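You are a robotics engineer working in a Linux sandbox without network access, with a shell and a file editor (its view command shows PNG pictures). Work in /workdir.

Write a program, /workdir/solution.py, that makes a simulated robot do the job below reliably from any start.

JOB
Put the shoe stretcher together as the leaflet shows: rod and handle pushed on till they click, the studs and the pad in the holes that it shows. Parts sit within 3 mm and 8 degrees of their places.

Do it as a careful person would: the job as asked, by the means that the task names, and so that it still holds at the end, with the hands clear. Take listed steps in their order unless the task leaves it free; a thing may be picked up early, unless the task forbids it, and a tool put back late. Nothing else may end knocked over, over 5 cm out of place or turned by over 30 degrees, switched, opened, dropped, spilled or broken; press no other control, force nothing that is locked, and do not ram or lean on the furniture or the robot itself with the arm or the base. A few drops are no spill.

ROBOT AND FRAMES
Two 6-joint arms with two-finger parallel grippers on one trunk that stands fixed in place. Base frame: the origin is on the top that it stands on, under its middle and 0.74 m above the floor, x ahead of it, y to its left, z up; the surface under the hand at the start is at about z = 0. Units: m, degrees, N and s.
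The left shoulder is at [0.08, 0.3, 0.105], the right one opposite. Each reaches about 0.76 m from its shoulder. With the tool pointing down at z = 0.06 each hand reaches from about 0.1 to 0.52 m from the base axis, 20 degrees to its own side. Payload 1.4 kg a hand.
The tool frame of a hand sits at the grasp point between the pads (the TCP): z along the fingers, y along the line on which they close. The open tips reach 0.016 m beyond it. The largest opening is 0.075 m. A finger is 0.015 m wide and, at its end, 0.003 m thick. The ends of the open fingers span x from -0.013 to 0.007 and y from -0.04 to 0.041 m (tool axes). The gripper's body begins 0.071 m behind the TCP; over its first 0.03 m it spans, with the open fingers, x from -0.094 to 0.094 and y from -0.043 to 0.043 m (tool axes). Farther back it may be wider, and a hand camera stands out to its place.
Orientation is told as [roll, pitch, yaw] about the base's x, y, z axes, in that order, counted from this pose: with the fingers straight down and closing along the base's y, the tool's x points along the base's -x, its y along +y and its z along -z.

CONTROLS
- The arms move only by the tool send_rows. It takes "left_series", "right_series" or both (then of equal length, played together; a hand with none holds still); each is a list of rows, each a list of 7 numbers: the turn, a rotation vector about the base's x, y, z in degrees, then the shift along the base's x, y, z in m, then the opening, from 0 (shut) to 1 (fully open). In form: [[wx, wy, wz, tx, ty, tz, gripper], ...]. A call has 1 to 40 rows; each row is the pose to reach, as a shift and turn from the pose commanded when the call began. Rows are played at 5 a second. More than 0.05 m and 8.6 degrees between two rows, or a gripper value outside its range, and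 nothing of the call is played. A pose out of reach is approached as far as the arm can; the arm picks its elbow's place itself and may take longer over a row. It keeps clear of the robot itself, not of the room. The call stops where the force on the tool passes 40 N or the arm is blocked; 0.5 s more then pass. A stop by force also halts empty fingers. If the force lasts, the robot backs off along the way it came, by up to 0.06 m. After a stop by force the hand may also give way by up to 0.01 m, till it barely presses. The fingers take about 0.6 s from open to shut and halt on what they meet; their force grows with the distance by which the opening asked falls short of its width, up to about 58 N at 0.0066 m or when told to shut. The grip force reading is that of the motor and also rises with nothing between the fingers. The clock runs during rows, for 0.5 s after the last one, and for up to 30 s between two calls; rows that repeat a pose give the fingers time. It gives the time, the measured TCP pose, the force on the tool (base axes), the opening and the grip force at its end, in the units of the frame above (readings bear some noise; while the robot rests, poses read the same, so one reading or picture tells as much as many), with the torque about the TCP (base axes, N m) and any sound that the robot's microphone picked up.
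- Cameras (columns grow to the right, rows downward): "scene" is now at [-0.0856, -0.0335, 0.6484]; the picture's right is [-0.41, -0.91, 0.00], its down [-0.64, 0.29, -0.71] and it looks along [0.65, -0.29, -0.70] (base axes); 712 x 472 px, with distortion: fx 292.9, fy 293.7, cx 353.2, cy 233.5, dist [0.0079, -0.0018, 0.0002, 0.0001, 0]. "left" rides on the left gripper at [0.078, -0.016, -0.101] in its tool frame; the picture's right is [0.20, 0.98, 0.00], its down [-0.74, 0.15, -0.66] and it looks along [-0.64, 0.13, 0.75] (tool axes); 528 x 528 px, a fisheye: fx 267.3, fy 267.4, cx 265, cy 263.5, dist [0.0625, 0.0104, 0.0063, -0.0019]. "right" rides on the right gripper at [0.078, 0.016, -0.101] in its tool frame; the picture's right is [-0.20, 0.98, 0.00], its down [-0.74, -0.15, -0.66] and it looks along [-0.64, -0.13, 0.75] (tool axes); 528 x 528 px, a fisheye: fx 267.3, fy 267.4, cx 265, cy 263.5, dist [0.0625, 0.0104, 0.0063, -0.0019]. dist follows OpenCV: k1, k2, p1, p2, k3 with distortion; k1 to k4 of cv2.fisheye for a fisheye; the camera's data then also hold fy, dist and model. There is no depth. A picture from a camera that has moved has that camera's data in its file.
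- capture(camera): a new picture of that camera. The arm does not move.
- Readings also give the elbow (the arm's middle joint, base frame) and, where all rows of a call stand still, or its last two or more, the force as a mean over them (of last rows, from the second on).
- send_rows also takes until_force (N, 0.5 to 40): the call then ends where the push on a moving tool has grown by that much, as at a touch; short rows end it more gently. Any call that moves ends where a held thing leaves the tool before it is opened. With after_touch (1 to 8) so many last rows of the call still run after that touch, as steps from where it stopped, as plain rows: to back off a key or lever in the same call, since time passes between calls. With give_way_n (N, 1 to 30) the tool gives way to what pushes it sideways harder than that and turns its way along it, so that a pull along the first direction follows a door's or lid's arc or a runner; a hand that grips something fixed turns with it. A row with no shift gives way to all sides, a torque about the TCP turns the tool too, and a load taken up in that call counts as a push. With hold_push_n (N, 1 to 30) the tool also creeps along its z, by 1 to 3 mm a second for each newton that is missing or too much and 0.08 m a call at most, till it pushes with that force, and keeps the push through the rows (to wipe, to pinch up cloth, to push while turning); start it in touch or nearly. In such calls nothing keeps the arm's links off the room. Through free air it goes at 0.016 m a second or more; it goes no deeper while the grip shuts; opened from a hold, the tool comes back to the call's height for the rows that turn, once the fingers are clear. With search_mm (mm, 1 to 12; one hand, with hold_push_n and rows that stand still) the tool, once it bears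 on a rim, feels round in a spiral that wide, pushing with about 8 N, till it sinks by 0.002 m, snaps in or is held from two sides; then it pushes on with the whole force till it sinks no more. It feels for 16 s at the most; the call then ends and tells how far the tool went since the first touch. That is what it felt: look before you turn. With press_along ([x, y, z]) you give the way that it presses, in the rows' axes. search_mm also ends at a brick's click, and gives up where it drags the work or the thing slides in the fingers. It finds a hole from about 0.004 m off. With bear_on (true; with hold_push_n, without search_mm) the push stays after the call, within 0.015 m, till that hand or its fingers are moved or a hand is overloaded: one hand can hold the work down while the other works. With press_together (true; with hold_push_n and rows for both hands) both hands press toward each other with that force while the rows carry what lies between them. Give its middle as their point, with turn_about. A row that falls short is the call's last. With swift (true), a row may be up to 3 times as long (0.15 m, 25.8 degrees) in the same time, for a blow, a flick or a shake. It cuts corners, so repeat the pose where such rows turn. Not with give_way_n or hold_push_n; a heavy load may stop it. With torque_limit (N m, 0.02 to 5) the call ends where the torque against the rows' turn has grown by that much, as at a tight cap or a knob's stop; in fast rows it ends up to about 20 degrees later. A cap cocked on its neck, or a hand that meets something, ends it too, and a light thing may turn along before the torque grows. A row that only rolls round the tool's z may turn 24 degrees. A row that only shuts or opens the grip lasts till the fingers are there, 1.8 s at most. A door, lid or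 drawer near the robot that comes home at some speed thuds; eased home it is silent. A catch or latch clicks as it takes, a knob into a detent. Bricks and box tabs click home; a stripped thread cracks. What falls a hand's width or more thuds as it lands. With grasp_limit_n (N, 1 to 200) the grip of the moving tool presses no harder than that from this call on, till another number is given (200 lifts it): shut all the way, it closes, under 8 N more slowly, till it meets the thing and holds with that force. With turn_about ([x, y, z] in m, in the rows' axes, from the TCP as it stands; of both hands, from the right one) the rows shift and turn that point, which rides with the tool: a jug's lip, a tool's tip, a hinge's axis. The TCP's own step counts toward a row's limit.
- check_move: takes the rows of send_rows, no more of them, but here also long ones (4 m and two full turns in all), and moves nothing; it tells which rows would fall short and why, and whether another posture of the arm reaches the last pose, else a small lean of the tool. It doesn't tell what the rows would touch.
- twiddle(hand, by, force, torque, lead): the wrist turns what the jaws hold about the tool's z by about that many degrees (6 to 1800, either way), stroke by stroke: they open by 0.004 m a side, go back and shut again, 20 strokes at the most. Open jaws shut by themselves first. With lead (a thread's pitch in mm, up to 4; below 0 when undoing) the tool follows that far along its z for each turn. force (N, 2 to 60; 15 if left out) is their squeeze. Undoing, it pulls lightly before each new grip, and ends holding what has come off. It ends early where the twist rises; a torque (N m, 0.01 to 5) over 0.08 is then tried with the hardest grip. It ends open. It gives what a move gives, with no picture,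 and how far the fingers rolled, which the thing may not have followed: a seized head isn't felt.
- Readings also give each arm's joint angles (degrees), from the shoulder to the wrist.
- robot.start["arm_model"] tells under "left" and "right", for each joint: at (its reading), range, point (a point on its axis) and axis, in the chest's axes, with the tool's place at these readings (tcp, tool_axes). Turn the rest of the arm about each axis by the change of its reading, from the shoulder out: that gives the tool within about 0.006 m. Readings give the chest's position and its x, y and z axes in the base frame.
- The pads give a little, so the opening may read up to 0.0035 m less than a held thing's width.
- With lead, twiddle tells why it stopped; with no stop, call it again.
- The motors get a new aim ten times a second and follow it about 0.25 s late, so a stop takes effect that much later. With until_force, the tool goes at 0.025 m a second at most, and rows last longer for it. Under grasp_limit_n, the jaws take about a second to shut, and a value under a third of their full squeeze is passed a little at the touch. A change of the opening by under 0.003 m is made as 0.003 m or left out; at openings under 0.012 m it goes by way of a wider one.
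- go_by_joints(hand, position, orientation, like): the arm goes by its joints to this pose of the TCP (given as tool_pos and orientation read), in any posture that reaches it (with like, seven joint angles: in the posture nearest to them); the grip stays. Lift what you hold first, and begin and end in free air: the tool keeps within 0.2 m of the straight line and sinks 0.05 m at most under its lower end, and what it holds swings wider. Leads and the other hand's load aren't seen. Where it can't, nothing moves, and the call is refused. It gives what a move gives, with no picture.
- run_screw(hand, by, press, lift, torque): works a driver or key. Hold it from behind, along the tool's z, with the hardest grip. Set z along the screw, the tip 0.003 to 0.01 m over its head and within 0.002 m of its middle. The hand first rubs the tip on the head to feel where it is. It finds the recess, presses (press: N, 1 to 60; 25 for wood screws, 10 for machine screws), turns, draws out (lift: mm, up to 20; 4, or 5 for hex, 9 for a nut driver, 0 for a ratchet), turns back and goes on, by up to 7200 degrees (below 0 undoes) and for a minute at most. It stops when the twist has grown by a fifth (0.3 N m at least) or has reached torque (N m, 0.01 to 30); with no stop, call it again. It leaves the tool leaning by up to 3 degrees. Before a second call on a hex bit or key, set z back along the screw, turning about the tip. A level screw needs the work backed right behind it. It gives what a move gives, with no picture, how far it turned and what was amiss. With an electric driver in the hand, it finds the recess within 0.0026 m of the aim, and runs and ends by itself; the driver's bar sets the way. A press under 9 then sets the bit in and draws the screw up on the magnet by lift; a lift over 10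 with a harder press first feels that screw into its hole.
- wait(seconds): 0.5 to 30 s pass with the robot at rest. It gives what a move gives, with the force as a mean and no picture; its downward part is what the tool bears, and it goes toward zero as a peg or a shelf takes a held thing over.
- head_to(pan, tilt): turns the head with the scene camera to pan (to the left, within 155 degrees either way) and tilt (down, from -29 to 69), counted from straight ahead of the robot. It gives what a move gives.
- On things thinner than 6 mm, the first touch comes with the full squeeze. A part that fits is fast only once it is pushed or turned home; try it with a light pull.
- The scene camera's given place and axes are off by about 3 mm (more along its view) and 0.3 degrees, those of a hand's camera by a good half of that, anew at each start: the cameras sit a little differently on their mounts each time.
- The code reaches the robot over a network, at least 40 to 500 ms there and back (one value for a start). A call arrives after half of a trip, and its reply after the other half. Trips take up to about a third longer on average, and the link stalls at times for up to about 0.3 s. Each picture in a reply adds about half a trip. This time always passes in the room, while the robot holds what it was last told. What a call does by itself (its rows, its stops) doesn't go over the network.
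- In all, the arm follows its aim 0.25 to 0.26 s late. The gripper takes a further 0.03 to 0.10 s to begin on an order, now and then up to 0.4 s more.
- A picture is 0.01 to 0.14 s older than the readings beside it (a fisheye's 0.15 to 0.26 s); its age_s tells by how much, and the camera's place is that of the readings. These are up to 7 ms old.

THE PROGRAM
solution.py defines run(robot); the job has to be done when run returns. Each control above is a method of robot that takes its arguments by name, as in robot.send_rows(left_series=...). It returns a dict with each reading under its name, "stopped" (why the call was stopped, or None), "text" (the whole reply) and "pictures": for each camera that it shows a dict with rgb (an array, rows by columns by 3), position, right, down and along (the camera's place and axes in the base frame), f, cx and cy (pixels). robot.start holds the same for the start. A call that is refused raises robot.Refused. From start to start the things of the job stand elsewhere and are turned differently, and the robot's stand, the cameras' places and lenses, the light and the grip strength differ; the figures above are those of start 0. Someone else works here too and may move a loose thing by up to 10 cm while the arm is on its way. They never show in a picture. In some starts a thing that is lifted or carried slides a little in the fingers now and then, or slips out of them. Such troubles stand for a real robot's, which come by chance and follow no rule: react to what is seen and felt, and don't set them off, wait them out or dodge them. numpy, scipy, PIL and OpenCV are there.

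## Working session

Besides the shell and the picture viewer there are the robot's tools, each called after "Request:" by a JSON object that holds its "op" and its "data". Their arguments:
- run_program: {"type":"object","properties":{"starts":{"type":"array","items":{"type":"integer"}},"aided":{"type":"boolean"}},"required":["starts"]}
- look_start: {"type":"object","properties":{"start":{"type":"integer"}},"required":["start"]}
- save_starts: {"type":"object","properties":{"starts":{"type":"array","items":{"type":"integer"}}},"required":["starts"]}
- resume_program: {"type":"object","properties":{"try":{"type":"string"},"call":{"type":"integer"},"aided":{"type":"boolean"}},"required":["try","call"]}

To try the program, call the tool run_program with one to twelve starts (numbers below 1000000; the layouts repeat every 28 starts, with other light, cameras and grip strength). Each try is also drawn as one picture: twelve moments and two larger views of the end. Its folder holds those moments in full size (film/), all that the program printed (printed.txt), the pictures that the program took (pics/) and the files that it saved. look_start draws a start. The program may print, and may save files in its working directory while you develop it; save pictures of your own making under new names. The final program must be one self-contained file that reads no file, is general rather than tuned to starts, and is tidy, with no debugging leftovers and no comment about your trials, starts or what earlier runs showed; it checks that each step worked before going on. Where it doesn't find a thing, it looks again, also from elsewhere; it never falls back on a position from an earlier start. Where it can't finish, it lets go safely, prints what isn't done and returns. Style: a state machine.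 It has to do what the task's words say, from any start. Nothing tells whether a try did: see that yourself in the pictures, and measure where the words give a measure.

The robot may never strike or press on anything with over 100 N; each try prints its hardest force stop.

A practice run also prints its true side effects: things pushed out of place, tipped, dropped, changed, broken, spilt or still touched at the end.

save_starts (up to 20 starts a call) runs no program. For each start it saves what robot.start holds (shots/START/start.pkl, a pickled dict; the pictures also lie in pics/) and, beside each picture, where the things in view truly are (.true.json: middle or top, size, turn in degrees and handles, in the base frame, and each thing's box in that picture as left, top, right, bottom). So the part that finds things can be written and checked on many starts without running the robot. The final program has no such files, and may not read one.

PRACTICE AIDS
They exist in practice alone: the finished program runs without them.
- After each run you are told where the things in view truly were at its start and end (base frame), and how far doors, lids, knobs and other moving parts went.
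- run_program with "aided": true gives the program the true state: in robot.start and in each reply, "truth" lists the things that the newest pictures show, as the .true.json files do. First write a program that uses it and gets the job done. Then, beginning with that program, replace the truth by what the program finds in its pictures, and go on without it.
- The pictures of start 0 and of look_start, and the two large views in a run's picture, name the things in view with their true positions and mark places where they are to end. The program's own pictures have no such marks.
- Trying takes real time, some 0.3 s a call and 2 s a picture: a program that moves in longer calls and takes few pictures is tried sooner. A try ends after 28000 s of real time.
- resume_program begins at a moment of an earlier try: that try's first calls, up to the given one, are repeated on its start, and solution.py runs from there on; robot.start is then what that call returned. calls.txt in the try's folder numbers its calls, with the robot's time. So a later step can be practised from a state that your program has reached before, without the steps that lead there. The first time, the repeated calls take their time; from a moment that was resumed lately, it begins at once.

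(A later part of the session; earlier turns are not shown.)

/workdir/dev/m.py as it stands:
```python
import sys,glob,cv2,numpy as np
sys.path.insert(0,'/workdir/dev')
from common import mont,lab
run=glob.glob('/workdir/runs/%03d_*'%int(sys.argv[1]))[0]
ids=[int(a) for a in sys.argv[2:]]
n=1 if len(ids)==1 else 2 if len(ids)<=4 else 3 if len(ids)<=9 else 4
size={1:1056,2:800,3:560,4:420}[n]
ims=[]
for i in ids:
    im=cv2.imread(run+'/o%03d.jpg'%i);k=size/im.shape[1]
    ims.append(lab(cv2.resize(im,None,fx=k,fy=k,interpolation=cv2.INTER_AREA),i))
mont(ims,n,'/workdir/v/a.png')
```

```bash
cd /workdir; sed -n 100,330p runs/020_start6/printed.txt | cut -c1-230
```

```text
   exert l 7deg [-3.6 -2.1 -2.7] F [-1.  -0.   8.5]
  look 60 [121] r spacer 0.97/35  | spacer err[-0.4 -3.2  0.7] toe err[-1.2 -2.6  0. ] off[119.5   0.   -1.3] tilt[-0.2 -0. ] toe@[-74.3  39.5] -0.3
  look 61 [123] r spacer 1.00/44  | spacer err[-0.2 -3.2 -0.1] toe err[-1.2 -2.6  0. ] off[120.4   2.    1.8] tilt[0.4 0.2] toe@[-74.3  39.4] -0.3
  look 62 [125] r spacer 1.00/42  | spacer err[ 0.1 -3.3 -0.1] toe err[-1.2 -2.6  0. ] off[120.1  -0.3   1.9] tilt[ 0.3 -0.2] toe@[-74.3  39.5] -0.3
  look 63 [127] r spacer 0.97/38  | spacer err[-0.3 -2.7  0.8] toe err[-1.2 -2.6  0. ] off[121.1  -1.1   0.7] tilt[-0.1  0.3] toe@[-74.4  39.5] -0.3
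  look 64 [129] r spacer 0.97/37  | spacer err[-0.5 -2.2 -0. ] toe err[-1.3 -2.6  0. ] off[120.2   0.2   1. ] tilt[-0.3  0.1] toe@[-74.4  39.5] -0.3
ENGAGE spacer [call 129, 423 s, clock 328]
  look 65 [131] r spacer 1.00/36  | spacer err[-1.1 -2.9  0.3] toe err[-0.6 -3.2  0. ] off[110.5   0.    0.3] tilt[-0.2 -0. ] toe@[-74.4  39.6] -0.3
SEAT spacer [call 131, 435 s, clock 333]
  look 66 [133] r toe 0.27/30 spacer 0.97/37  | spacer err[-1.3 -2.9 -0.6] toe err[-1.9 -3.   0. ] off[74.7 -0.8 -0.5] tilt[-0.3 -0.1] toe@[-75.7  39.9] -0.2
  look 67 [135] r spacer 0.97/35  | spacer err[-0.8 -2.6 -0.1] toe err[-1.9 -2.8  0. ] off[35.6  0.2 -0.2] tilt[0. 0.] toe@[-75.7  40.2] -0.1
  look 68 [137] r spacer 1.00/19  | spacer err[-1.9 -2.7 -0.2] toe err[-2.5 -2.4  0. ] off[ 1.3 -0.4 -0.2] tilt[-0.2  0.2] toe@[-76.4  40.5] -0.2
   exert r 3deg [-2.7 -0.4  0.1] F [ 1.9  0.9 -1.2] l 4deg [0.7 0.3 0.2] F [-1.8  0.2 10.9]
   exert r 6deg [-1.4 -0.6  0.1] F [4.7 0.9 0.5] l 3deg [0.9 1.9 0.3] F [-5.9  0.1  9.2]
   exert l 0deg [0.9 0.3 1.7] F [-0.1 -0.4 -0.5] r 0deg [ 3.5  0.8 -0.3] F [-0.6 -1.6 -0.7]
  look 69 [141] r spacer 0.89/19  | spacer err[-1.6 -2.4 -0.4] toe err[-1.4 -2.6  0. ] off[ 1.2 -0.6 -0.4] tilt[-0.1  0.1] toe@[-76.7  40.3] -0.2
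LET_GO spacer [call 141, 500 s, clock 362]
CHECK spacer [call 143, 508 s, clock 368]
  look 70 [144] r spacer 0.83/54  | spacer err[-2.7 -3.   1. ] toe err[-1.6 -2.9  0. ] off[ 1. -0. -0.] tilt[ 0. -0.] toe@[-76.9  39.8] -0.2
CHOOSE spacer [call 144, 510 s, clock 368]
PLAN heel [call 144, 510 s, clock 368]
   plan cost 2.4
      right c 1.9 g 0.0 [20.  0.  2.] tilt 31 q [-2 59 37 54 -6 -9] at [210.1  71.8] yaw 54
      right c 0.5 g 0.0 [20.  0.  2.] tilt 30 q [24 23 95 50 27 67] at [-31.   39.6] yaw -0
MAKE_ROOM heel [call 144, 510 s, clock 368]
TAKE heel [call 144, 510 s, clock 368]
  look 71 [147] r heel 0.95/125  | heel err[ 0.8 -3.3 -0.6] toe err[-1.6 -2.9  0. ] off[241.1  33.3  -0.9] tilt[46.6  0.6] toe@[-76.9  39.8] -0.2
  look 72 [149] r heel 0.91/141  | heel err[ 0.8 -3.3 -0.6] toe err[-1.6 -3.   0. ] off[241.   33.3  -0.8] tilt[46.6  0.5] toe@[-76.8  39.9] -0.2
  look 73 [151] r heel 0.79/157  | heel err[ 0.8 -3.3 -0.6] toe err[-2.3 -2.3  0. ] off[241.   33.4  -0.8] tilt[46.5  0.5] toe@[-76.9  39.9] -0.2
  look 74 [153] r leaflet 0.33/40 heel 0.84/112  | heel err[ 0.8 -3.3 -0.5] toe err[-2.2 -2.3  0. ] off[241.   33.4  -0.8] tilt[46.5  0.5] toe@[-76.8  39.9] -0.2
  look 75 [155] r leaflet 0.28/40 heel 0.85/113  | heel err[ 0.8 -3.3 -0.5] toe err[-2.2 -2.3  0. ] off[240.9  33.3  -0.7] tilt[46.5  0.5] toe@[-76.8  39.9] -0.2
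  look 76 [158] r heel 0.86/121  | heel err[ 0.8 -2.9  0. ] toe err[-2.2 -2.3  0. ]
   closed 51.3 for 52.0
LINE_UP heel [call 158, 549 s, clock 398]
  look 77 [160] r heel 0.85/117  | heel err[-2.3 -2.1  0.3] toe err[-2.2 -2.2  0. ] off[89.1 -3.3  9.8] tilt[ 0.9 -0.9] toe@[-76.8  40. ] -0.3
  look 78 [162] r heel 0.82/108 rod 0.78/78  | heel err[-2.1 -2.4  1.4] toe err[-1.3 -2.2  0. ] off[85.5 -0.2  2.1] tilt[-0.1  0.6] toe@[-76.   39.9] -0.3
   exert l 7deg [-2.2 -1.5 -2.3] F [ 0.8 -1.2 11.3]
  look 79 [165] r heel 0.83/108 rod 0.72/76  | heel err[-2.1 -2.4  1.7] toe err[-1.5 -2.1  0. ] off[83.5 -0.8  2.3] tilt[-0.2  0.8] toe@[-76.1  40. ] -0.3
  look 80 [167] r board 0.75/113 heel 0.82/108 rod 0.79/75  | heel err[-2.5 -2.3  1.7] toe err[-1.5 -2.   0. ] off[83.2 -0.8  2.3] tilt[-0.   0.8] toe@[-76.1  40.1] -0.4
  look 81 [169] r board 0.73/116 heel 0.82/108 rod 0.77/75  | heel err[-2.7 -2.   1.7] toe err[-0.8 -2.6  0. ] off[83.  -0.6  2.3] tilt[0.  0.8] toe@[-76.1  40.2] -0.4
  look 82 [171] r board 0.73/121 heel 0.81/107 rod 0.78/74  | heel err[-2.5 -2.3  1.8] toe err[-1.4 -3.2  0. ] off[82.4 -0.1  2.6] tilt[0.1 0.5] toe@[-76.1  40.2] -0.4
  look 83 [173] r board 0.75/118 rack 0.20/12 heel 0.82/107 rod 0.73/74  | heel err[-2.8 -2.1  1.9] toe err[-1.5 -3.2  0. ] off[82.1  0.1  2.6] tilt[-0.1  0.6] toe@[-76.1  40.3] -0.4
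ENGAGE heel [call 173, 655 s, clock 441]
  look 84 [175] r board 0.79/135 heel 0.82/107 rod 0.67/116 handle 0.00/11  | heel err[-3.4 -1.9  1.9] toe err[-1.5 -2.2  0. ] off[73.8  1.5  2.5] tilt[0.  0.7] toe@[-76.9  40.5] -0.5
LINE_UP heel [call 175, 671 s, clock 449]
  look 85 [177] r board 0.75/141 heel 0.84/107 rod 0.73/63  | heel err[-2.7 -2.9  2.3] toe err[-1.9 -3.   0. ] off[74.9  0.8  3.7] tilt[ 0.5 -0.8] toe@[-76.6  40.5] -0.4
  look 86 [179] r board 0.74/144 rack 0.24/10 heel 0.83/109 rod 0.71/63  | heel err[-2.4 -3.   1.9] toe err[-1.9 -2.9  0. ] off[75.8  1.4  3.1] tilt[ 0.5 -0.5] toe@[-76.6  40.5] -0.4
  look 87 [181] r board 0.74/146 rack 0.18/10 heel 0.84/108 rod 0.71/69  | heel err[-3.  -3.   2.1] toe err[-2. -3.  0.] off[77.5  2.1  3.3] tilt[ 0.4 -0.4] toe@[-76.7  40.5] -0.4
  look 88 [183] r board 0.74/145 rack 0.21/11 heel 0.85/106 rod 0.70/70  | heel err[-3.3 -2.2  2. ] toe err[-2.1 -2.9  0. ] off[78.   2.3  3.1] tilt[ 0.1 -0.2] toe@[-76.8  40.5] -0.4
  look 89 [185] r board 0.74/145 rack 0.18/10 heel 0.85/107 rod 0.70/71  | heel err[-3.1 -2.7  1.9] toe err[-2.1 -2.9  0. ] off[78.9  2.5  2.9] tilt[ 0.2 -0. ] toe@[-76.8  40.5] -0.4
ENGAGE heel [call 185, 744 s, clock 482]
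  look 90 [187] r board 0.68/127 heel 0.83/106 rod 0.71/69 handle 0.00/11  | heel err[-5.  -2.4  1.5] toe err[-4.  -2.7  0. ] off[78.9  2.9  2. ] tilt[-0.8  1.1] toe@[-78.7  40.8] -0.4
LINE_UP heel [call 187, 762 s, clock 490]
  look 91 [189] r board 0.74/146 heel 0.84/106 rod 0.73/71  | heel err[-4.3 -2.9  1.5] toe err[-3.6 -2.6  0. ] off[79.2  2.1  2.3] tilt[0.2 0.4] toe@[-78.2  40.8] -0.4
  look 92 [191] r board 0.73/146 heel 0.85/107 rod 0.73/71  | heel err[-4.7 -2.1  1.7] toe err[-3.6 -2.5  0. ] off[79.6  2.4  2.6] tilt[0.1 0.2] toe@[-78.3  40.8] -0.5
  look 93 [193] r board 0.73/146 heel 0.84/107 rod 0.76/71  | heel err[-4.4 -2.1  1.5] toe err[-3.6 -2.4  0. ] off[79.8  2.3  2.3] tilt[0.3 0.4] toe@[-78.3  40.8] -0.5
  look 94 [195] r board 0.72/148 heel 0.85/107 rod 0.75/72  | heel err[-4.7 -2.9  1.7] toe err[-3.7 -2.5  0. ] off[80.3  2.4  2.6] tilt[0.1 0.3] toe@[-78.4  40.8] -0.5
  look 95 [197] r board 0.73/148 heel 0.86/107 rod 0.71/72  | heel err[-5.  -2.1  1.7] toe err[-3.7 -2.4  0. ] off[80.7  2.5  2.5] tilt[0.2 0.3] toe@[-78.4  40.8] -0.5
ENGAGE heel [call 197, 842 s, clock 527]
  look 96 [199] r board 0.68/121 heel 0.83/106 rod 0.77/70 handle 0.00/11  | heel err[-5.8 -2.3  1.3] toe err[-4.5 -2.7  0. ] off[80.7  2.6  1.5] tilt[-0.7  1.6] toe@[-79.2  40.7] -0.4
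LINE_UP heel [call 199, 859 s, clock 536]
  look 97 [201] r board 0.68/147 heel 0.85/106 rod 0.74/72 handle 0.00/10  | heel err[-5.  -2.5  1.3] toe err[-4.1 -2.6  0. ] off[81.1  2.1  2.1] tilt[-0.1  0.6] toe@[-78.8  40.7] -0.5
  look 98 [203] r board 0.70/146 rack 0.29/10 heel 0.86/107 rod 0.77/73 handle 0.00/10  | heel err[-4.8 -2.4  1.3] toe err[-4.2 -2.5  0. ] off[81.4  2.3  2. ] tilt[-0.   0.5] toe@[-78.9  40.8] -0.5
  look 99 [205] r board 0.71/147 heel 0.87/106 rod 0.76/74 handle 0.00/10  | heel err[-5.3 -3.2  1.5] toe err[-4.2 -2.5  0. ] off[81.7  2.2  2.3] tilt[0.  0.3] toe@[-78.9  40.8] -0.5
  look 100 [207] r board 0.65/147 heel 0.87/107 rod 0.72/74 handle 0.00/10  | heel err[-5.6 -2.4  1.3] toe err[-5.  -1.7  0. ] off[82.1  2.4  2.1] tilt[-0.1  0.6] toe@[-79.   40.8] -0.6
  look 101 [209] r board 0.63/138 heel 0.86/107 rod 0.77/74 handle 0.00/10  | heel err[-5.4 -2.5  1.3] toe err[-5.  -1.6  0. ] off[82.3  2.3  1.9] tilt[0.  0.8] toe@[-79.   40.9] -0.6
ENGAGE heel [call 209, 936 s, clock 573]
  look 102 [211] r board 0.65/123 leaflet 0.74/50 heel 0.84/106 rod 0.74/74 handle 0.00/12  | heel err[-7.2 -2.2  1.1] toe err[-6.9 -1.7  0. ] off[82.3  2.   1.3] tilt[-1.1  1.7] toe@[-80.8  41.2] -0.3
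LINE_UP heel [call 211, 952 s, clock 581]
  look 103 [213] r board 0.63/145 heel 0.86/107 rod 0.76/76  | heel err[-5.  -2.6  1.2] toe err[-6.8 -1.6  0. ] off[84.6  1.5  1.9] tilt[-0.   0.7] toe@[-80.8  41.1] -0.4
  look 104 [215] r board 0.66/131 heel 0.87/106 rod 0.77/74 handle 0.00/11  | heel err[-6.4 -2.8  1.4] toe err[-6.1 -1.3  0. ] off[82.4  1.6  1.9] tilt[-0.1  1. ] toe@[-80.1  41.2] -0.6
  look 105 [217] r board 0.64/143 heel 0.84/108 rod 0.74/74 handle 0.00/10  | heel err[-6.7 -2.2  1.4] toe err[-6.  -1.2  0. ] off[82.7  1.6  2.1] tilt[-0.1  0.8] toe@[-80.   41.3] -0.6
  look 106 [219] r board 0.63/140 heel 0.87/106 rod 0.76/74 handle 0.00/10  | heel err[-6.6 -2.4  1.3] toe err[-6.  -1.1  0. ] off[82.8  1.4  2. ] tilt[-0.   0.8] toe@[-80.   41.3] -0.7
  look 107 [221] r board 0.62/145 heel 0.85/107 rod 0.72/75 handle 0.00/10  | heel err[-6.3 -2.6  1.5] toe err[-6. -1.  0.] off[83.   1.3  2.2] tilt[-0.1  0.6] toe@[-79.9  41.3] -0.7
ENGAGE heel [call 221, 1030 s, clock 621]
  look 108 [223] r board 0.66/122 leaflet 0.66/50 heel 0.87/107 rod 0.76/74 handle 0.00/13  | heel err[-8.  -1.3  1.3] toe err[-8.1 -0.7  0. ] off[82.8  1.4  1.5] tilt[-0.9  1.7] toe@[-82.1  41.9] -0.6
LINE_UP heel [call 223, 1047 s, clock 630]
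  look 109 [225] r board 0.62/141 heel 0.87/107 rod 0.70/74 handle 0.00/11  | heel err[-7.4 -1.9  1. ] toe err[-7.4 -0.5  0. ] off[82.7  1.   1.5] tilt[-0.2  0.9] toe@[-81.4  41.9] -0.7
  look 110 [227] r board 0.68/145 heel 0.87/107 rod 0.76/75 handle 0.00/12  | heel err[-7.2 -2.   1.1] toe err[-7.3 -0.4  0. ] off[82.8  1.2  1.8] tilt[-0.3  0.6] toe@[-81.3  41.8] -0.8
  look 111 [229] r board 0.72/145 heel 0.88/108 rod 0.73/75 handle 0.00/10  | heel err[-7.  -2.3  1.3] toe err[-7.1 -0.5  0. ] off[82.8  0.9  2. ] tilt[0.  0.4] toe@[-81.1  41.7] -0.8
  look 112 [231] r board 0.67/145 heel 0.89/106 rod 0.74/74 handle 0.00/12  | heel err[-7.3 -2.5  1.4] toe err[-7.2 -0.6  0. ] off[82.6  0.9  2.1] tilt[-0.2  0.6] toe@[-81.2  41.6] -0.8
ENGAGE heel [call 231, 1110 s, clock 662]
  look 113 [233] r board 0.67/130 heel 0.88/106 rod 0.66/68 handle 0.00/14  | heel err[-8.2 -2.4  1.1] toe err[-7.6 -0.3  0. ] off[77.9 -0.5  1.5] tilt[-0.7  1.3] toe@[-81.6  41.9] -0.8
LINE_UP heel [call 233, 1128 s, clock 671]
  look 114 [235] r board 0.72/145 heel 0.90/107 rod 0.72/69 handle 0.00/13  | heel err[-7.6 -2.6  1.1] toe err[-7.2 -0.4  0. ] off[78.  -0.8  2.1] tilt[0.1 0.1] toe@[-81.1  41.8] -0.9
  look 115 [237] r board 0.72/145 heel 0.91/106 rod 0.73/70 handle 0.00/14  | heel err[-7.2 -2.7  1. ] toe err[-7.  -0.6  0. ] off[78.3 -0.8  2.1] tilt[-0.  -0.1] toe@[-80.9  41.7] -0.9
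  look 116 [239] r board 0.72/145 heel 0.89/108 rod 0.73/70 handle 0.00/12  | heel err[-7.2 -2.7  1.1] toe err[-6.9 -0.6  0. ] off[78.2 -0.8  2.1] tilt[ 0.2 -0. ] toe@[-80.9  41.6] -0.9
  look 117 [241] r board 0.72/146 heel 0.88/107 rod 0.71/70 handle 0.00/13  | heel err[-6.9 -2.6  1.1] toe err[-6.9 -0.8  0. ] off[78.5 -0.7  2. ] tilt[0.1 0. ] toe@[-80.8  41.5] -0.8
  look 118 [243] r board 0.72/146 heel 0.89/107 rod 0.73/70 handle 0.00/12  | heel err[-6.7 -2.5  1. ] toe err[-6.9 -0.8  0. ] off[78.7 -0.6  2. ] tilt[0.2 0. ] toe@[-80.9  41.4] -0.8
ENGAGE heel [call 243, 1207 s, clock 708]
  look 119 [245] r board 0.61/141 heel 0.89/106 rod 0.67/69 handle 0.00/13  | heel err[-9.  -1.8  0.9] toe err[-8.4 -0.6  0. ] off[78.6 -0.6  1.4] tilt[-0.3  1. ] toe@[-82.4  41.7] -0.8
LINE_UP heel [call 245, 1223 s, clock 717]
  look 120 [247] r board 0.72/143 heel 0.90/107 rod 0.72/71 handle 0.00/14  | heel err[-8.3 -2.7  1.8] toe err[-7.7 -0.7  0. ] off[79.2 -0.6  1.7] tilt[-0.2  0.3] toe@[-81.6  41.5] -0.8
  look 121 [249] r board 0.72/144 heel 0.91/106 rod 0.69/71 handle 0.00/13  | heel err[-8.1 -2.6  1.1] toe err[-7.6 -0.7  0. ] off[79.4 -0.5  2.2] tilt[ 0.  -0.1] toe@[-81.5  41.5] -0.9
  look 122 [251] r board 0.72/144 heel 0.85/107 rod 0.75/71 handle 0.00/13  | heel err[-7.9 -2.4  2.1] toe err[-7.5 -0.9  0. ] off[79.5 -0.1  2. ] tilt[-0.1  0.1] toe@[-81.5  41.3] -0.9
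  look 123 [253] r board 0.72/146 heel 0.90/105 rod 0.66/71 handle 0.00/13  | heel err[-8.4 -3.   2.1] toe err[-7.4 -1.   0. ] off[79.7  0.1  2.1] tilt[-0.2 -0. ] toe@[-81.4  41.2] -0.8
  look 124 [255] r board 0.71/146 heel 0.92/106 rod 0.73/71 handle 0.00/12  | heel err[-8.1 -3.1  2. ] toe err[-7.4 -1.1  0. ] off[79.8 -0.2  1.9] tilt[0.1 0.1] toe@[-81.4  41.2] -0.8
ENGAGE heel [call 255, 1299 s, clock 755]
  look 125 [257] r board 0.61/145 heel 0.88/107 rod 0.77/71 handle 0.00/13  | heel err[-10.   -2.5   1.8] toe err[-9.1 -1.   0. ] off[79.7 -0.1  1.3] tilt[-0.4  0.9] toe@[-83.1  41.5] -0.6
LINE_UP heel [call 257, 1316 s, clock 763]
  look 126 [259] r board 0.72/148 heel 0.89/107 rod 0.71/73 spacer 0.55/12 handle 0.00/11  | heel err[-7.  -3.5  1.7] toe err[-9.1 -1.1  0. ] off[81.9 -0.5  1.5] tilt[0.5 0.5] toe@[-83.   41.3] -0.7
  look 127 [261] r board 0.61/147 heel 0.91/106 rod 0.77/73 spacer 0.57/13 handle 0.00/12  | heel err[-6.8 -3.1  1.7] toe err[-9.  -1.1  0. ] off[82.1  0.1  1.3] tilt[0.3 0.8] toe@[-83.   41.3] -0.7
  look 128 [263] r board 0.71/147 heel 0.88/107 rod 0.71/72 handle 0.00/12  | heel err[-8.6 -2.6  2. ] toe err[-8.2 -1.   0. ] off[80.2  0.1  1.7] tilt[0.2 0.5] toe@[-82.2  41.3] -0.8
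  look 129 [265] r board 0.71/146 heel 0.90/105 rod 0.72/72 handle 0.00/12  | heel err[-8.8 -3.4  1. ] toe err[-8.1 -1.1  0. ] off[80.6  0.1  1.8] tilt[0.2 0.4] toe@[-82.   41.2] -0.8
  look 130 [267] r board 0.68/147 heel 0.90/106 rod 0.72/72 handle 0.00/12  | heel err[-8.6 -3.4  1. ] toe err[-8.  -1.1  0. ] off[80.7  0.2  1.8] tilt[0.2 0.6] toe@[-82.   41.2] -0.8
ENGAGE heel [call 267, 1393 s, clock 802]
  look 131 [269] r board 0.61/137 leaflet 0.69/49 heel 0.87/107 rod 0.74/72 handle 0.00/13  | heel err[-11.   -2.    1.1] toe err[-10.   -0.8   0. ] off[80.9  0.4  1.5] tilt[-0.7  1.3] toe@[-83.9  41.7] -0.7
LINE_UP heel [call 269, 1411 s, clock 811]
  look 132 [271] r board 0.69/147 heel 0.90/106 rod 0.71/75 spacer 0.50/11 handle 0.00/12  | heel err[-7.7 -2.9  1.9] toe err[-9.9 -1.   0. ] off[83.4  0.1  1.6] tilt[-0.   0.6] toe@[-83.8  41.4] -0.7
  look 133 [273] r board 0.71/147 heel 0.88/105 rod 0.73/75 handle 0.00/12  | heel err[-7.3 -2.9  1.1] toe err[-9.8 -1.1  0. ] off[83.8  0.5  1.9] tilt[-0.4  0.4] toe@[-83.8  41.3] -0.7
  look 134 [275] r board 0.69/147 heel 0.92/106 rod 0.75/73 handle 0.00/12  | heel err[-9. -3.  1.] toe err[-9. -1.  0.] off[81.3  0.4  1.7] tilt[-0.   0.6] toe@[-83.   41.4] -0.8
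  look 135 [277] r board 0.71/147 heel 0.91/105 rod 0.75/73 handle 0.00/12  | heel err[-10.   -3.1   1.9] toe err[-8.8 -1.   0. ] off[81.5  0.5  1.7] tilt[-0.2  0.5] toe@[-82.7  41.3] -0.8
  look 136 [279] r board 0.71/148 heel 0.90/106 rod 0.71/73 handle 0.00/12  | heel err[-9.9 -3.4  2. ] toe err[-8.7 -1.1  0. ] off[81.6  0.2  1.8] tilt[0.1 0.4] toe@[-82.7  41.2] -0.8
< truncated lines 114-123 >
...84.1  41.4] -0.8
  TROUBLE the heel doesn't go on
RECOVER heel [call 293, 1610 s, clock 907]
   exert l 0deg [3.  1.5 2.9] F [-0.9  0.3 -0. ]
LINE_UP heel [call 294, 1619 s, clock 914]
   exert l 7deg [-2.5 -0.8 -2.8] F [ 0.3 -0.6  9.7]
  look 144 [297] r board 0.62/145 heel 0.88/106 rod 0.72/72 handle 0.00/12  | heel err[-9.7 -3.5  1.6] toe err[-10.2  -1.5   0. ] off[81.1  1.4  1.1] tilt[0.  0.8] toe@[-83.5  41.4] -0.8
  look 145 [299] r board 0.72/148 heel 0.86/106 rod 0.79/73 handle 0.00/12  | heel err[-9.9 -4.   1.7] toe err[-10.   -1.6   0. ] off[81.3  1.8  1.5] tilt[-0.   0.5] toe@[-83.3  41.3] -0.9
  look 146 [301] r board 0.71/147 heel 0.89/106 rod 0.73/73 handle 0.00/12  | heel err[-9.7 -4.   1.9] toe err[-9.9 -1.7  0. ] off[81.4  1.8  1.7] tilt[0.1 0.4] toe@[-83.2  41.2] -0.9
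  look 147 [303] r board 0.72/148 heel 0.88/105 rod 0.74/73 handle 0.00/12  | heel err[-9.6 -3.8  1.9] toe err[-9.9 -1.7  0. ] off[81.5  2.2  1.8] tilt[0.1 0.3] toe@[-83.1  41.2] -0.9
  look 148 [305] r board 0.72/148 heel 0.87/106 rod 0.73/73 handle 0.00/11  | heel err[-9.5 -3.6  1.9] toe err[-9.8 -1.8  0. ] off[81.6  2.4  1.8] tilt[0.1 0.4] toe@[-83.1  41.1] -0.9
ENGAGE heel [call 305, 1696 s, clock 951]
  look 149 [307] r board 0.60/144 heel 0.85/106 rod 0.74/72 handle 0.00/12  | heel err[-10.7  -3.7   1.4] toe err[-10.8  -1.6   0. ] off[81.4  2.4  1.9] tilt[-0.4  1.1] toe@[-84.1  41.3] -0.9
LINE_UP heel [call 307, 1713 s, clock 960]
  look 150 [309] r board 0.72/147 heel 0.88/106 rod 0.74/73 handle 0.00/12  | heel err[-10.2  -3.5   1.9] toe err[-10.3  -1.6   0. ] off[81.3  2.7  1.7] tilt[0.  0.4] toe@[-83.5  41.2] -1.0
  look 151 [311] r board 0.72/148 heel 0.87/106 rod 0.72/72 handle 0.00/11  | heel err[-10.2  -3.6   2. ] toe err[-10.1  -1.6   0. ] off[81.2  2.5  1.8] tilt[0.4 0.4] toe@[-83.4  41.2] -1.0
  look 152 [313] r board 0.72/146 heel 0.85/106 rod 0.73/73 handle 0.00/12  | heel err[-9.9 -3.4  2. ] toe err[-10.   -1.7   0. ] off[81.4  3.   1.8] tilt[-0.2  0.5] toe@[-83.3  41.1] -1.0
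  look 153 [315] r board 0.72/147 heel 0.87/106 rod 0.77/73 handle 0.00/12  | heel err[-9.8 -3.5  1.2] toe err[-10.   -1.8   0. ] off[81.4  2.9  2.1] tilt[-0.1  0.2] toe@[-83.3  41. ] -1.0
  look 154 [317] r board 0.71/147 heel 0.83/106 rod 0.76/72 handle 0.00/12  | heel err[-10.1  -3.4   1.9] toe err[-10.1  -1.8   0. ] off[81.2  3.1  1.7] tilt[0.  0.4] toe@[-83.3  40.9] -1.0
ENGAGE heel [call 317, 1789 s, clock 998]
  look 155 [319] r board 0.64/132 heel 0.87/105 rod 0.73/71 handle 0.00/13  | heel err[-10.3  -3.5   1.6] toe err[-10.6  -2.5   0. ] off[80.9  2.4  2. ] tilt[-1.1  1.3] toe@[-83.9  40.6] -0.7
LINE_UP heel [call 319, 1806 s, clock 1007]
  look 156 [321] r board 0.72/148 heel 0.90/105 rod 0.74/72 handle 0.00/11  | heel err[-9.4 -3.9  1.8] toe err[-9.9 -2.3  0. ] off[80.4  2.2  1.6] tilt[0.3 0.4] toe@[-83.2  40.6] -0.8
  look 157 [323] r board 0.72/148 heel 0.89/106 rod 0.72/72 handle 0.00/12  | heel err[-9.6 -4.2  1.7] toe err[-9.7 -2.3  0. ] off[80.6  2.8  1.6] tilt[0.  0.3] toe@[-83.   40.6] -0.8
  look 158 [325] r board 0.71/147 heel 0.88/106 rod 0.74/72 handle 0.00/12  | heel err[-9.5 -4.3  1.9] toe err[-9.6 -2.3  0. ] off[80.6  2.7  1.7] tilt[0.1 0.4] toe@[-82.9  40.7] -0.8
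  look 159 [327] r board 0.72/148 heel 0.87/107 rod 0.69/72 handle 0.00/12  | heel err[-10.2  -3.6   1.9] toe err[-9.6 -2.3  0. ] off[80.7  2.7  1.8] tilt[0.1 0.3] toe@[-82.9  40.6] -0.8
  look 160 [329] r board 0.70/148 heel 0.87/106 rod 0.76/72 handle 0.00/12  | heel err[-10.   -3.6   1.8] toe err[-9.6 -2.3  0. ] off[80.9  2.7  1.6] tilt[0.  0.4] toe@[-82.9  40.6] -0.8
ENGAGE heel [call 329, 1886 s, clock 1045]
  BADlook 161 [331] r   | heel err[-12.4  -3.2   1.3] toe err[-9.6 -2.3  0. ] off[78.5  3.4  1.8] tilt[-0.5  1.1] toe@[-82.9  40.6] -0.8
LINE_UP heel [call 331, 1903 s, clock 1054]
  look 162 [333] r board 0.71/147 heel 0.84/106 rod 0.71/72 handle 0.00/12  | heel err[-8.4 -4.1  1.6] toe err[-8.3 -2.6  0. ] off[80.5  3.1  1.4] tilt[-0.1  0.3] toe@[-81.6  40.4] -0.8
  look 163 [335] r board 0.71/147 heel 0.82/107 rod 0.72/72 handle 0.00/10  | heel err[-8.4 -4.3  1.6] toe err[-8.3 -2.6  0. ] off[80.5  2.7  1.4] tilt[0.3 0.3] toe@[-81.6  40.4] -0.8
  look 164 [337] r board 0.72/148 heel 0.87/106 rod 0.76/71 handle 0.00/11  | heel err[-9.  -3.6  1.8] toe err[-8.3 -2.5  0. ] off[80.6  2.8  1.6] tilt[0.  0.3] toe@[-81.6  40.4] -0.8
  look 165 [339] r board 0.72/148 heel 0.82/106 rod 0.73/71 handle 0.00/11  | heel err[-8.9 -3.6  1.7] toe err[-8.4 -2.5  0. ] off[80.7  2.7  1.5] tilt[0.2 0.3] toe@[-81.6  40.4] -0.8
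  look 166 [341] r board 0.72/148 heel 0.81/106 rod 0.75/72 handle 0.00/11  | heel err[-8.7 -3.5  1.6] toe err[-8.3 -2.5  0. ] off[80.9  2.8  1.5] tilt[0.1 0.3] toe@[-81.6  40.4] -0.8
ENGAGE heel [call 341, 1983 s, clock 1092]
  BADlook 167 [343] r   | heel err[-10.9  -2.6   0.7] toe err[-8.3 -2.5  0. ] off[78.7  4.   1.3] tilt[-0.5  0.8] toe@[-81.6  40.4] -0.8
LINE_UP heel [call 343, 2000 s, clock 1101]
  look 168 [345] r board 0.71/149 heel 0.83/106 rod 0.71/72 handle 0.00/11  | heel err[-8.7 -3.8  1.6] toe err[-8.  -2.6  0. ] off[80.6  2.5  1.5] tilt[0.2 0.2] toe@[-81.2  40.4] -0.8
  look 169 [347] r board 0.70/149 heel 0.84/106 rod 0.72/72 handle 0.00/12  | heel err[-8.5 -4.   1.7] toe err[-8.  -2.6  0. ] off[80.8  2.3  1.6] tilt[0.1 0.2] toe@[-81.3  40.4] -0.8
  look 170 [349] r board 0.72/148 heel 0.85/106 rod 0.75/73 handle 0.00/12  | heel err[-8.3 -4.2  1.8] toe err[-8.  -2.5  0. ] off[81.   2.2  1.7] tilt[-0.2  0.2] toe@[-81.3  40.4] -0.8
  look 171 [351] r board 0.70/149 heel 0.78/105 rod 0.72/72 handle 0.00/12  | heel err[-8.3 -4.3  1.7] toe err[-8.  -2.5  0. ] off[81.   1.9  1.6] tilt[0.1 0.3] toe@[-81.3  40.4] -0.8
  look 172 [353] r board 0.71/149 heel 0.79/106 rod 0.77/73 handle 0.00/12  | heel err[-8.1 -3.2  1.7] toe err[-8.  -2.5  0. ] off[81.2  1.7  1.6] tilt[-0.1  0.2] toe@[-81.3  40.5] -0.8
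ENGAGE heel [call 353, 2081 s, clock 1140]
  BADlook 173 [355] r   | heel err[-10.6  -3.    0.8] toe err[-8.  -2.5  0. ] off[78.7  2.2  1.5] tilt[-0.6  0.7] toe@[-81.3  40.5] -0.8
LINE_UP heel [call 355, 2099 s, clock 1149]
  look 174 [357] r board 0.71/147 heel 0.81/106 rod 0.72/72 handle 0.00/12  | heel err[-7.5 -4.   1.4] toe err[-7.1 -2.7  0. ] off[80.2  1.4  1.4] tilt[-0.   0.2] toe@[-80.4  40.3] -0.7
  look 175 [359] r board 0.71/149 heel 0.80/106 rod 0.72/72 handle 0.00/12  | heel err[-7.7 -3.9  1.5] toe err[-7.1 -2.7  0. ] off[80.   1.6  1.5] tilt[-0.2  0.1] toe@[-80.4  40.3] -0.7
  look 176 [361] r board 0.71/148 heel 0.81/106 rod 0.69/72 handle 0.00/12  | heel err[-7.1 -3.3  1.5] toe err[-7.2 -2.7  0. ] off[79.9  1.5  1.5] tilt[-0. -0.] toe@[-80.5  40.3] -0.7
  look 177 [363] r board 0.70/149 heel 0.76/106 rod 0.72/71 handle 0.00/12  | heel err[-7.3 -3.3  1.4] toe err[-7.2 -2.7  0. ] off[79.8  1.5  1.4] tilt[-0.1 -0. ] toe@[-80.5  40.3] -0.7
  look 178 [365] r board 0.70/151 heel 0.77/106 rod 0.73/71 handle 0.00/12  | heel err[-7.4 -3.5  1.4] toe err[-7.1 -2.6  0. ] off[79.6  1.2  1.5] tilt[ 0.1 -0. ] toe@[-80.4  40.4] -0.7
ENGAGE heel [call 365, 2181 s, clock 1188]
  look 179 [367] r board 0.61/144 heel 0.77/106 rod 0.75/71 handle 0.00/14  | heel err[-9.5 -2.6  0.8] toe err[-9.2 -2.6  0. ] off[79.6  0.6  1.5] tilt[-0.9  0.6] toe@[-82.4  40.6] -0.6
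LINE_UP heel [call 367, 2198 s, clock 1197]
  look 180 [369] r board 0.71/147 heel 0.81/106 rod 0.73/71 spacer 0.59/15 handle 0.00/12  | heel err[-7.1 -3.6  1.1] toe err[-9.2 -2.7  0. ] off[80.6  0.5  1. ] tilt[-0.1  0.2] toe@[-82.5  40.5] -0.5
  look 181 [371] r board 0.71/147 heel 0.78/106 rod 0.72/71 spacer 0.57/15 handle 0.00/12  | heel err[-7.5 -3.   1.2] toe err[-9.2 -2.7  0. ] off[80.2  1.2  1.1] tilt[-0.1  0.1] toe@[-82.5  40.5] -0.5
  look 182 [373] r board 0.70/149 heel 0.83/106 rod 0.69/70 spacer 0.60/17 handle 0.00/11  | heel err[-6.5 -3.1  1.2] toe err[-9.2 -2.7  0. ] off[79.8  1.   1.2] tilt[0.2 0. ] toe@[-82.5  40.5] -0.6
  look 183 [375] r board 0.70/150 heel 0.82/107 rod 0.67/69 spacer 0.65/19 handle 0.00/10  | heel err[-7.1 -2.7  1.2] toe err[-9.2 -2.7  0. ] off[79.2  1.3  1.2] tilt[0.4 0. ] toe@[-82.4  40.5] -0.6
  look 184 [377] r board 0.71/148 heel 0.84/106 rod 0.70/69 spacer 0.68/20 handle 0.00/10  | heel err[-6.9 -2.8  1. ] toe err[-9.1 -2.6  0. ] off[78.6  2.1  1.1] tilt[-0.  -0.1] toe@[-82.4  40.5] -0.6
ENGAGE heel [call 377, 2279 s, clock 1236]
  look 185 [379] r board 0.67/146 heel 0.86/105 rod 0.67/66 handle 0.00/11  | heel err[-7.4 -3.2  1.2] toe err[-7.2 -2.3  0. ] off[76.1  1.9  0.8] tilt[-0.2  0.8] toe@[-80.5  40.7] -0.7
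LINE_UP heel [call 379, 2298 s, clock 1244]
  look 186 [381] r board 0.71/147 heel 0.79/106 rod 0.69/67 handle 0.00/11  | heel err[-6.9 -3.   1. ] toe err[-6.6 -2.3  0. ] off[76.   2.2  1.2] tilt[-0.5 -0.3] toe@[-79.9  40.7] -0.7
  look 187 [383] r board 0.70/149 heel 0.78/107 rod 0.69/68 handle 0.00/12  | heel err[-6.7 -2.9  1.2] toe err[-6.6 -2.3  0. ] off[76.2  2.2  1.5] tilt[-0.2 -0.7] toe@[-79.9  40.6] -0.7
ENGAGE heel [call 383, 2336 s, clock 1262]
  look 188 [385] r board 0.71/147 heel 0.79/106 rod 0.73/62 handle 0.00/11  | heel err[-7.7 -3.   0.9] toe err[-7.4 -2.1  0. ] off[75.4  2.7  0.9] tilt[-0. -0.] toe@[-80.7  40.8] -0.8
LINE_UP heel [call 385, 2357 s, clock 1272]
  look 189 [387] r board 0.70/153 heel 0.78/106 rod 0.71/63  | heel err[-7.1 -3.3  1. ] toe err[-6.9 -2.2  0. ] off[75.5  2.1  1.3] tilt[ 0.6 -0.6] toe@[-80.2  40.8] -0.7
  look 190 [389] r board 0.70/151 heel 0.80/107 rod 0.74/62  | heel err[-7.5 -3.   0.9] toe err[-6.8 -2.2  0. ] off[75.   2.3  1.2] tilt[ 0.6 -0.6] toe@[-80.1  40.7] -0.7
  look 191 [391] r board 0.69/153 heel 0.78/106 rod 0.69/62 handle 0.00/10  | heel err[-7.1 -3.1  1. ] toe err[-7.5 -1.6  0. ] off[75.3  2.1  1.2] tilt[ 0.6 -0.5] toe@[-80.   40.7] -0.7
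  look 192 [393] r board 0.69/153 heel 0.76/106 rod 0.67/67 handle 0.00/10  | heel err[-7.7 -3.3  0.9] toe err[-7.4 -1.6  0. ] off[76.1  2.   1.1] tilt[ 0.5 -0.5] toe@[-80.   40.7] -0.7
  look 193 [395] r board 0.69/154 heel 0.79/107 rod 0.66/68 handle 0.00/10  | heel err[-7.8 -3.1  1.1] toe err[-7.4 -1.7  0. ] off[76.6  1.6  1.4] tilt[ 0.5 -0.6] toe@[-80.   40.7] -0.6
ENGAGE heel [call 395, 2449 s, clock 1314]
  look 194 [397] r board 0.61/148 heel 0.81/107 rod 0.71/69 handle 0.00/13  | heel err[-7.8 -3.1  1. ] toe err[-8. -2.  0.] off[77.9  1.2  0.7] tilt[-0.6  0.7] toe@[-80.5  40.4] -0.5
LINE_UP heel [call 397, 2468 s, clock 1323]
  look 195 [399] r board 0.69/153 heel 0.78/106 rod 0.73/70 handle 0.00/12  | heel err[-7.1 -3.2  0.9] toe err[-7.5 -2.   0. ] off[78.1  0.9  1. ] tilt[-0.1 -0.1] toe@[-80.1  40.5] -0.5
  look 196 [401] r board 0.68/154 heel 0.76/107 rod 0.71/70 handle 0.00/12  | heel err[-8.1 -3.2  1.1] toe err[-7.4 -2.   0. ] off[78.5  1.   1.3] tilt[-0.2 -0.4] toe@[-80.   40.5] -0.5
  look 197 [403] r board 0.69/154 heel 0.82/107 rod 0.74/69 handle 0.00/12  | heel err[-8.1 -3.1  1. ] toe err[-7.3 -1.9  0. ] off[78.4  1.2  1.2] tilt[-0.4 -0.4] toe@[-79.9  40.5] -0.6
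  look 198 [405] r board 0.69/153 heel 0.80/107 rod 0.69/70 handle 0.00/12  | heel err[-7.4 -2.7  0.9] toe err[-7.3 -1.9  0. ] off[78.4  0.8  1. ] tilt[-0.2 -0.3] toe@[-79.9  40.5] -0.6
  look 199 [407] r board 0.68/155 heel 0.78/107 rod 0.75/71 handle 0.00/12  | heel err[-7.9 -3.5  0.9] toe err[-7.2 -1.9  0. ] off[78.5  0.6  1.2] tilt[ 0.1 -0.5] toe@[-79.8  40.5] -0.6
ENGAGE heel [call 407, 2560 s, clock 1364]
  BADlook 200 [409] r   | heel err[-8.2 -3.5  0.4] toe err[-7.2 -1.9  0. ] off[78.2 -0.5  0.1] tilt[-0.4  0.6] toe@[-79.8  40.5] -0.6
LINE_UP heel [call 409, 2579 s, clock 1372]
  look 201 [411] r board 0.69/152 heel 0.77/106 rod 0.76/72 handle 0.00/13  | heel err[-6.2 -2.9  1. ] toe err[-6.  -1.8  0. ] off[79.7  0.7  1. ] tilt[-0.7 -0. ] toe@[-78.6  40.6] -0.6
  look 202 [413] r board 0.68/154 heel 0.75/107 rod 0.68/73 handle 0.00/12  | heel err[-6.3 -2.6  0.9] toe err[-6.7 -2.6  0. ] off[81.   0.9  0.9] tilt[-0.4  0.1] toe@[-78.6  40.5] -0.6
  look 203 [415] r board 0.64/152 heel 0.77/107 rod 0.72/74 handle 0.00/12  | heel err[-7.2 -3.   0.8] toe err[-6.7 -2.5  0. ] off[82.3  1.4  0.7] tilt[-0.4  0.2] toe@[-78.6  40.6] -0.6
  BADlook 204 [417] r   | heel err[-6.3 -2.7  0.6] toe err[-6.7 -2.5  0. ] off[83.1  1.7  0.4] tilt[-0.7  0.4] toe@[-78.6  40.6] -0.6
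  BADlook 205 [419] r   | heel err[-6.7 -3.   0.4] toe err[-6.7 -2.5  0. ] off[83.5  2.   0.2] tilt[-0.4  0.5] toe@[-78.6  40.6] -0.6
ENGAGE heel [call 419, 2665 s, clock 1411]
  look 206 [421] r board 0.64/129 heel 0.59/152 rod 0.72/74 handle 0.00/11  | heel err[-7.6 -2.9  0.3] toe err[-7.5 -2.9  0. ] off[82.6  2.8 -0.6] tilt[-0.8  2. ] toe@[-79.4  40.4] -0.4
  TROUBLE the heel doesn't go on
RECOVER heel [call 421, 2683 s, clock 1420]
   exert l 0deg [2.1 1.5 2.9] F [ 0.6 -0.5 -1.7]
LINE_UP heel [call 422, 2691 s, clock 1425]
   exert l 7deg [-2.6 -2.3 -3.1] F [0.9 0.4 7.8]
   followed heel [ 1.   1.3 -0.2 -0.1 -0.4 -1.1]
  look 207 [425] r board 0.59/145 heel 0.85/110 rod 0.76/75 handle 0.00/11  | heel err[-6.9 -3.3  1. ] toe err[-7.1 -2.6  0. ] off[82.9  2.4  1. ] tilt[-0.5  0. ] toe@[-79.   40.5] -0.5
  look 208 [427] r board 0.62/133 heel 0.83/110 rod 0.71/73  | heel err[-7.2 -3.3  0.7] toe err[-6.9 -2.4  0. ] off[82.5  1.8  0.4] tilt[0.8 0.6] toe@[-78.8  40.7] -0.6
  look 209 [429] r board 0.63/131 heel 0.82/110 rod 0.72/74  | heel err[-6.8 -3.6  0.8] toe err[-6.9 -2.4  0. ] off[82.8  1.6  0.6] tilt[0.4 0.6] toe@[-78.8  40.7] -0.6
  look 210 [431] r board 0.63/130 heel 0.81/110 rod 0.73/74  | heel err[-7.2 -3.1  0.7] toe err[-6.9 -2.3  0. ] off[83.1  1.4  0.4] tilt[0.2 0.8] toe@[-78.8  40.8] -0.6
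  look 211 [433] r board 0.63/131 heel 0.81/110 rod 0.74/74  | heel err[-7.5 -3.4  0.5] toe err[-6.9 -2.3  0. ] off[82.9  1.2  0.1] tilt[0.2 0.8] toe@[-78.9  40.8] -0.6
ENGAGE heel [call 433, 2770 s, clock 1461]
  look 212 [435] r board 0.63/125 heel 0.73/110 rod 0.72/74 handle 0.00/11  | heel err[-8.2 -3.5  0.8] toe err[-7.5 -2.7  0. ] off[83.5  0.8 -0.1] tilt[-0.8  1.9] toe@[-79.4  40.5] -0.5
LINE_UP heel [call 435, 2790 s, clock 1470]
  look 213 [437] r board 0.63/128 heel 0.83/109 rod 0.74/73  | heel err[-7.5 -3.   0.6] toe err[-7.  -2.5  0. ] off[82.3  0.8  0. ] tilt[0.1 1.2] toe@[-78.9  40.7] -0.5
  look 214 [439] r board 0.64/129 heel 0.80/108 rod 0.73/73  | heel err[-6.7 -3.4  0.6] toe err[-6.9 -2.4  0. ] off[82.2  1.1  0.2] tilt[0.1 0.8] toe@[-78.8  40.8] -0.5
  look 215 [441] r board 0.64/129 heel 0.79/108 rod 0.74/73  | heel err[-7.4 -2.7  0.5] toe err[-7.6 -1.6  0. ] off[82.2  1.   0.2] tilt[0.3 0.7] toe@[-78.8  40.8] -0.6
  look 216 [443] r board 0.63/131 heel 0.79/109 rod 0.73/73  | heel err[-7.3 -2.8  0.5] toe err[-7.5 -1.5  0. ] off[82.2  0.9  0.3] tilt[0.4 0.5] toe@[-78.7  40.9] -0.6
  look 217 [445] r board 0.63/133 heel 0.83/111 rod 0.70/74  | heel err[-6.7 -3.1  0.8] toe err[-7.4 -1.5  0. ] off[82.7  0.7  0.6] tilt[0.1 0.4] toe@[-78.6  40.9] -0.6
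```

View /workdir/start0/pics/000_scene.png

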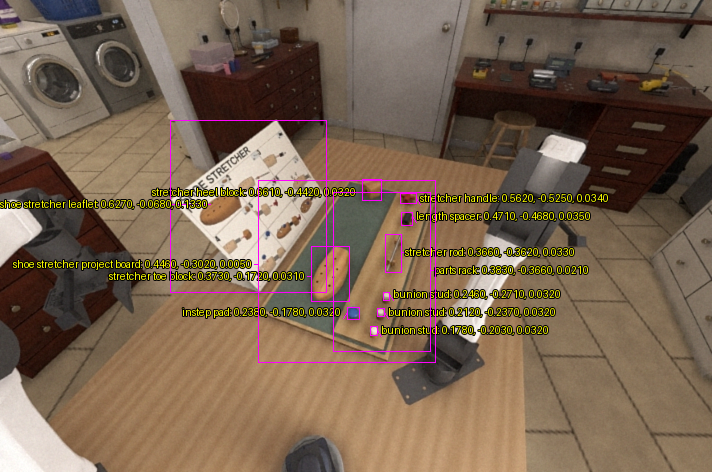

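```bash
cd /workdir; python3 dev/m.py 20 76 78 83 84; cp v/a.png v/b.png; ls runs/020_start6 | grep -v '^[op][0-9]' | grep -v '^ck' | head -20; ls runs/020_start6/ck* | head -40 | xargs -n1 basename | tr '\n' ' '
```

```text
calls.txt
film
film.png
pics
printed.txt
solution.py
ck000_SURVEY.pkl ck010_CHOOSE.pkl ck010_FIND.pkl ck038_CHOOSE.pkl ck038_FIND.pkl ck038_RECOVER.pkl ck043_CHOOSE.pkl ck043_MAKE_ROOM.pkl ck043_PLAN.pkl ck057_TAKE.pkl ck071_LINE_UP.pkl ck085_ENGAGE.pkl ck087_SEAT.pkl ck098_LET_GO.pkl ck100_CHECK.pkl ck101_CHOOSE.pkl ck101_MAKE_ROOM.pkl ck101_PLAN.pkl ck101_TAKE.pkl ck114_LINE_UP.pkl ck129_ENGAGE.pkl ck131_SEAT.pkl ck141_LET_GO.pkl ck143_CHECK.pkl ck144_CHOOSE.pkl ck144_MAKE_ROOM.pkl ck144_PLAN.pkl ck144_TAKE.pkl ck158_LINE_UP.pkl ck173_ENGAGE.pkl ck175_LINE_UP.pkl ck185_ENGAGE.pkl ck187_LINE_UP.pkl ck197_ENGAGE.pkl ck199_LINE_UP.pkl ck209_ENGAGE.pkl ck211_LINE_UP.pkl ck221_ENGAGE.pkl ck223_LINE_UP.pkl ck231_ENGAGE.pkl 
```

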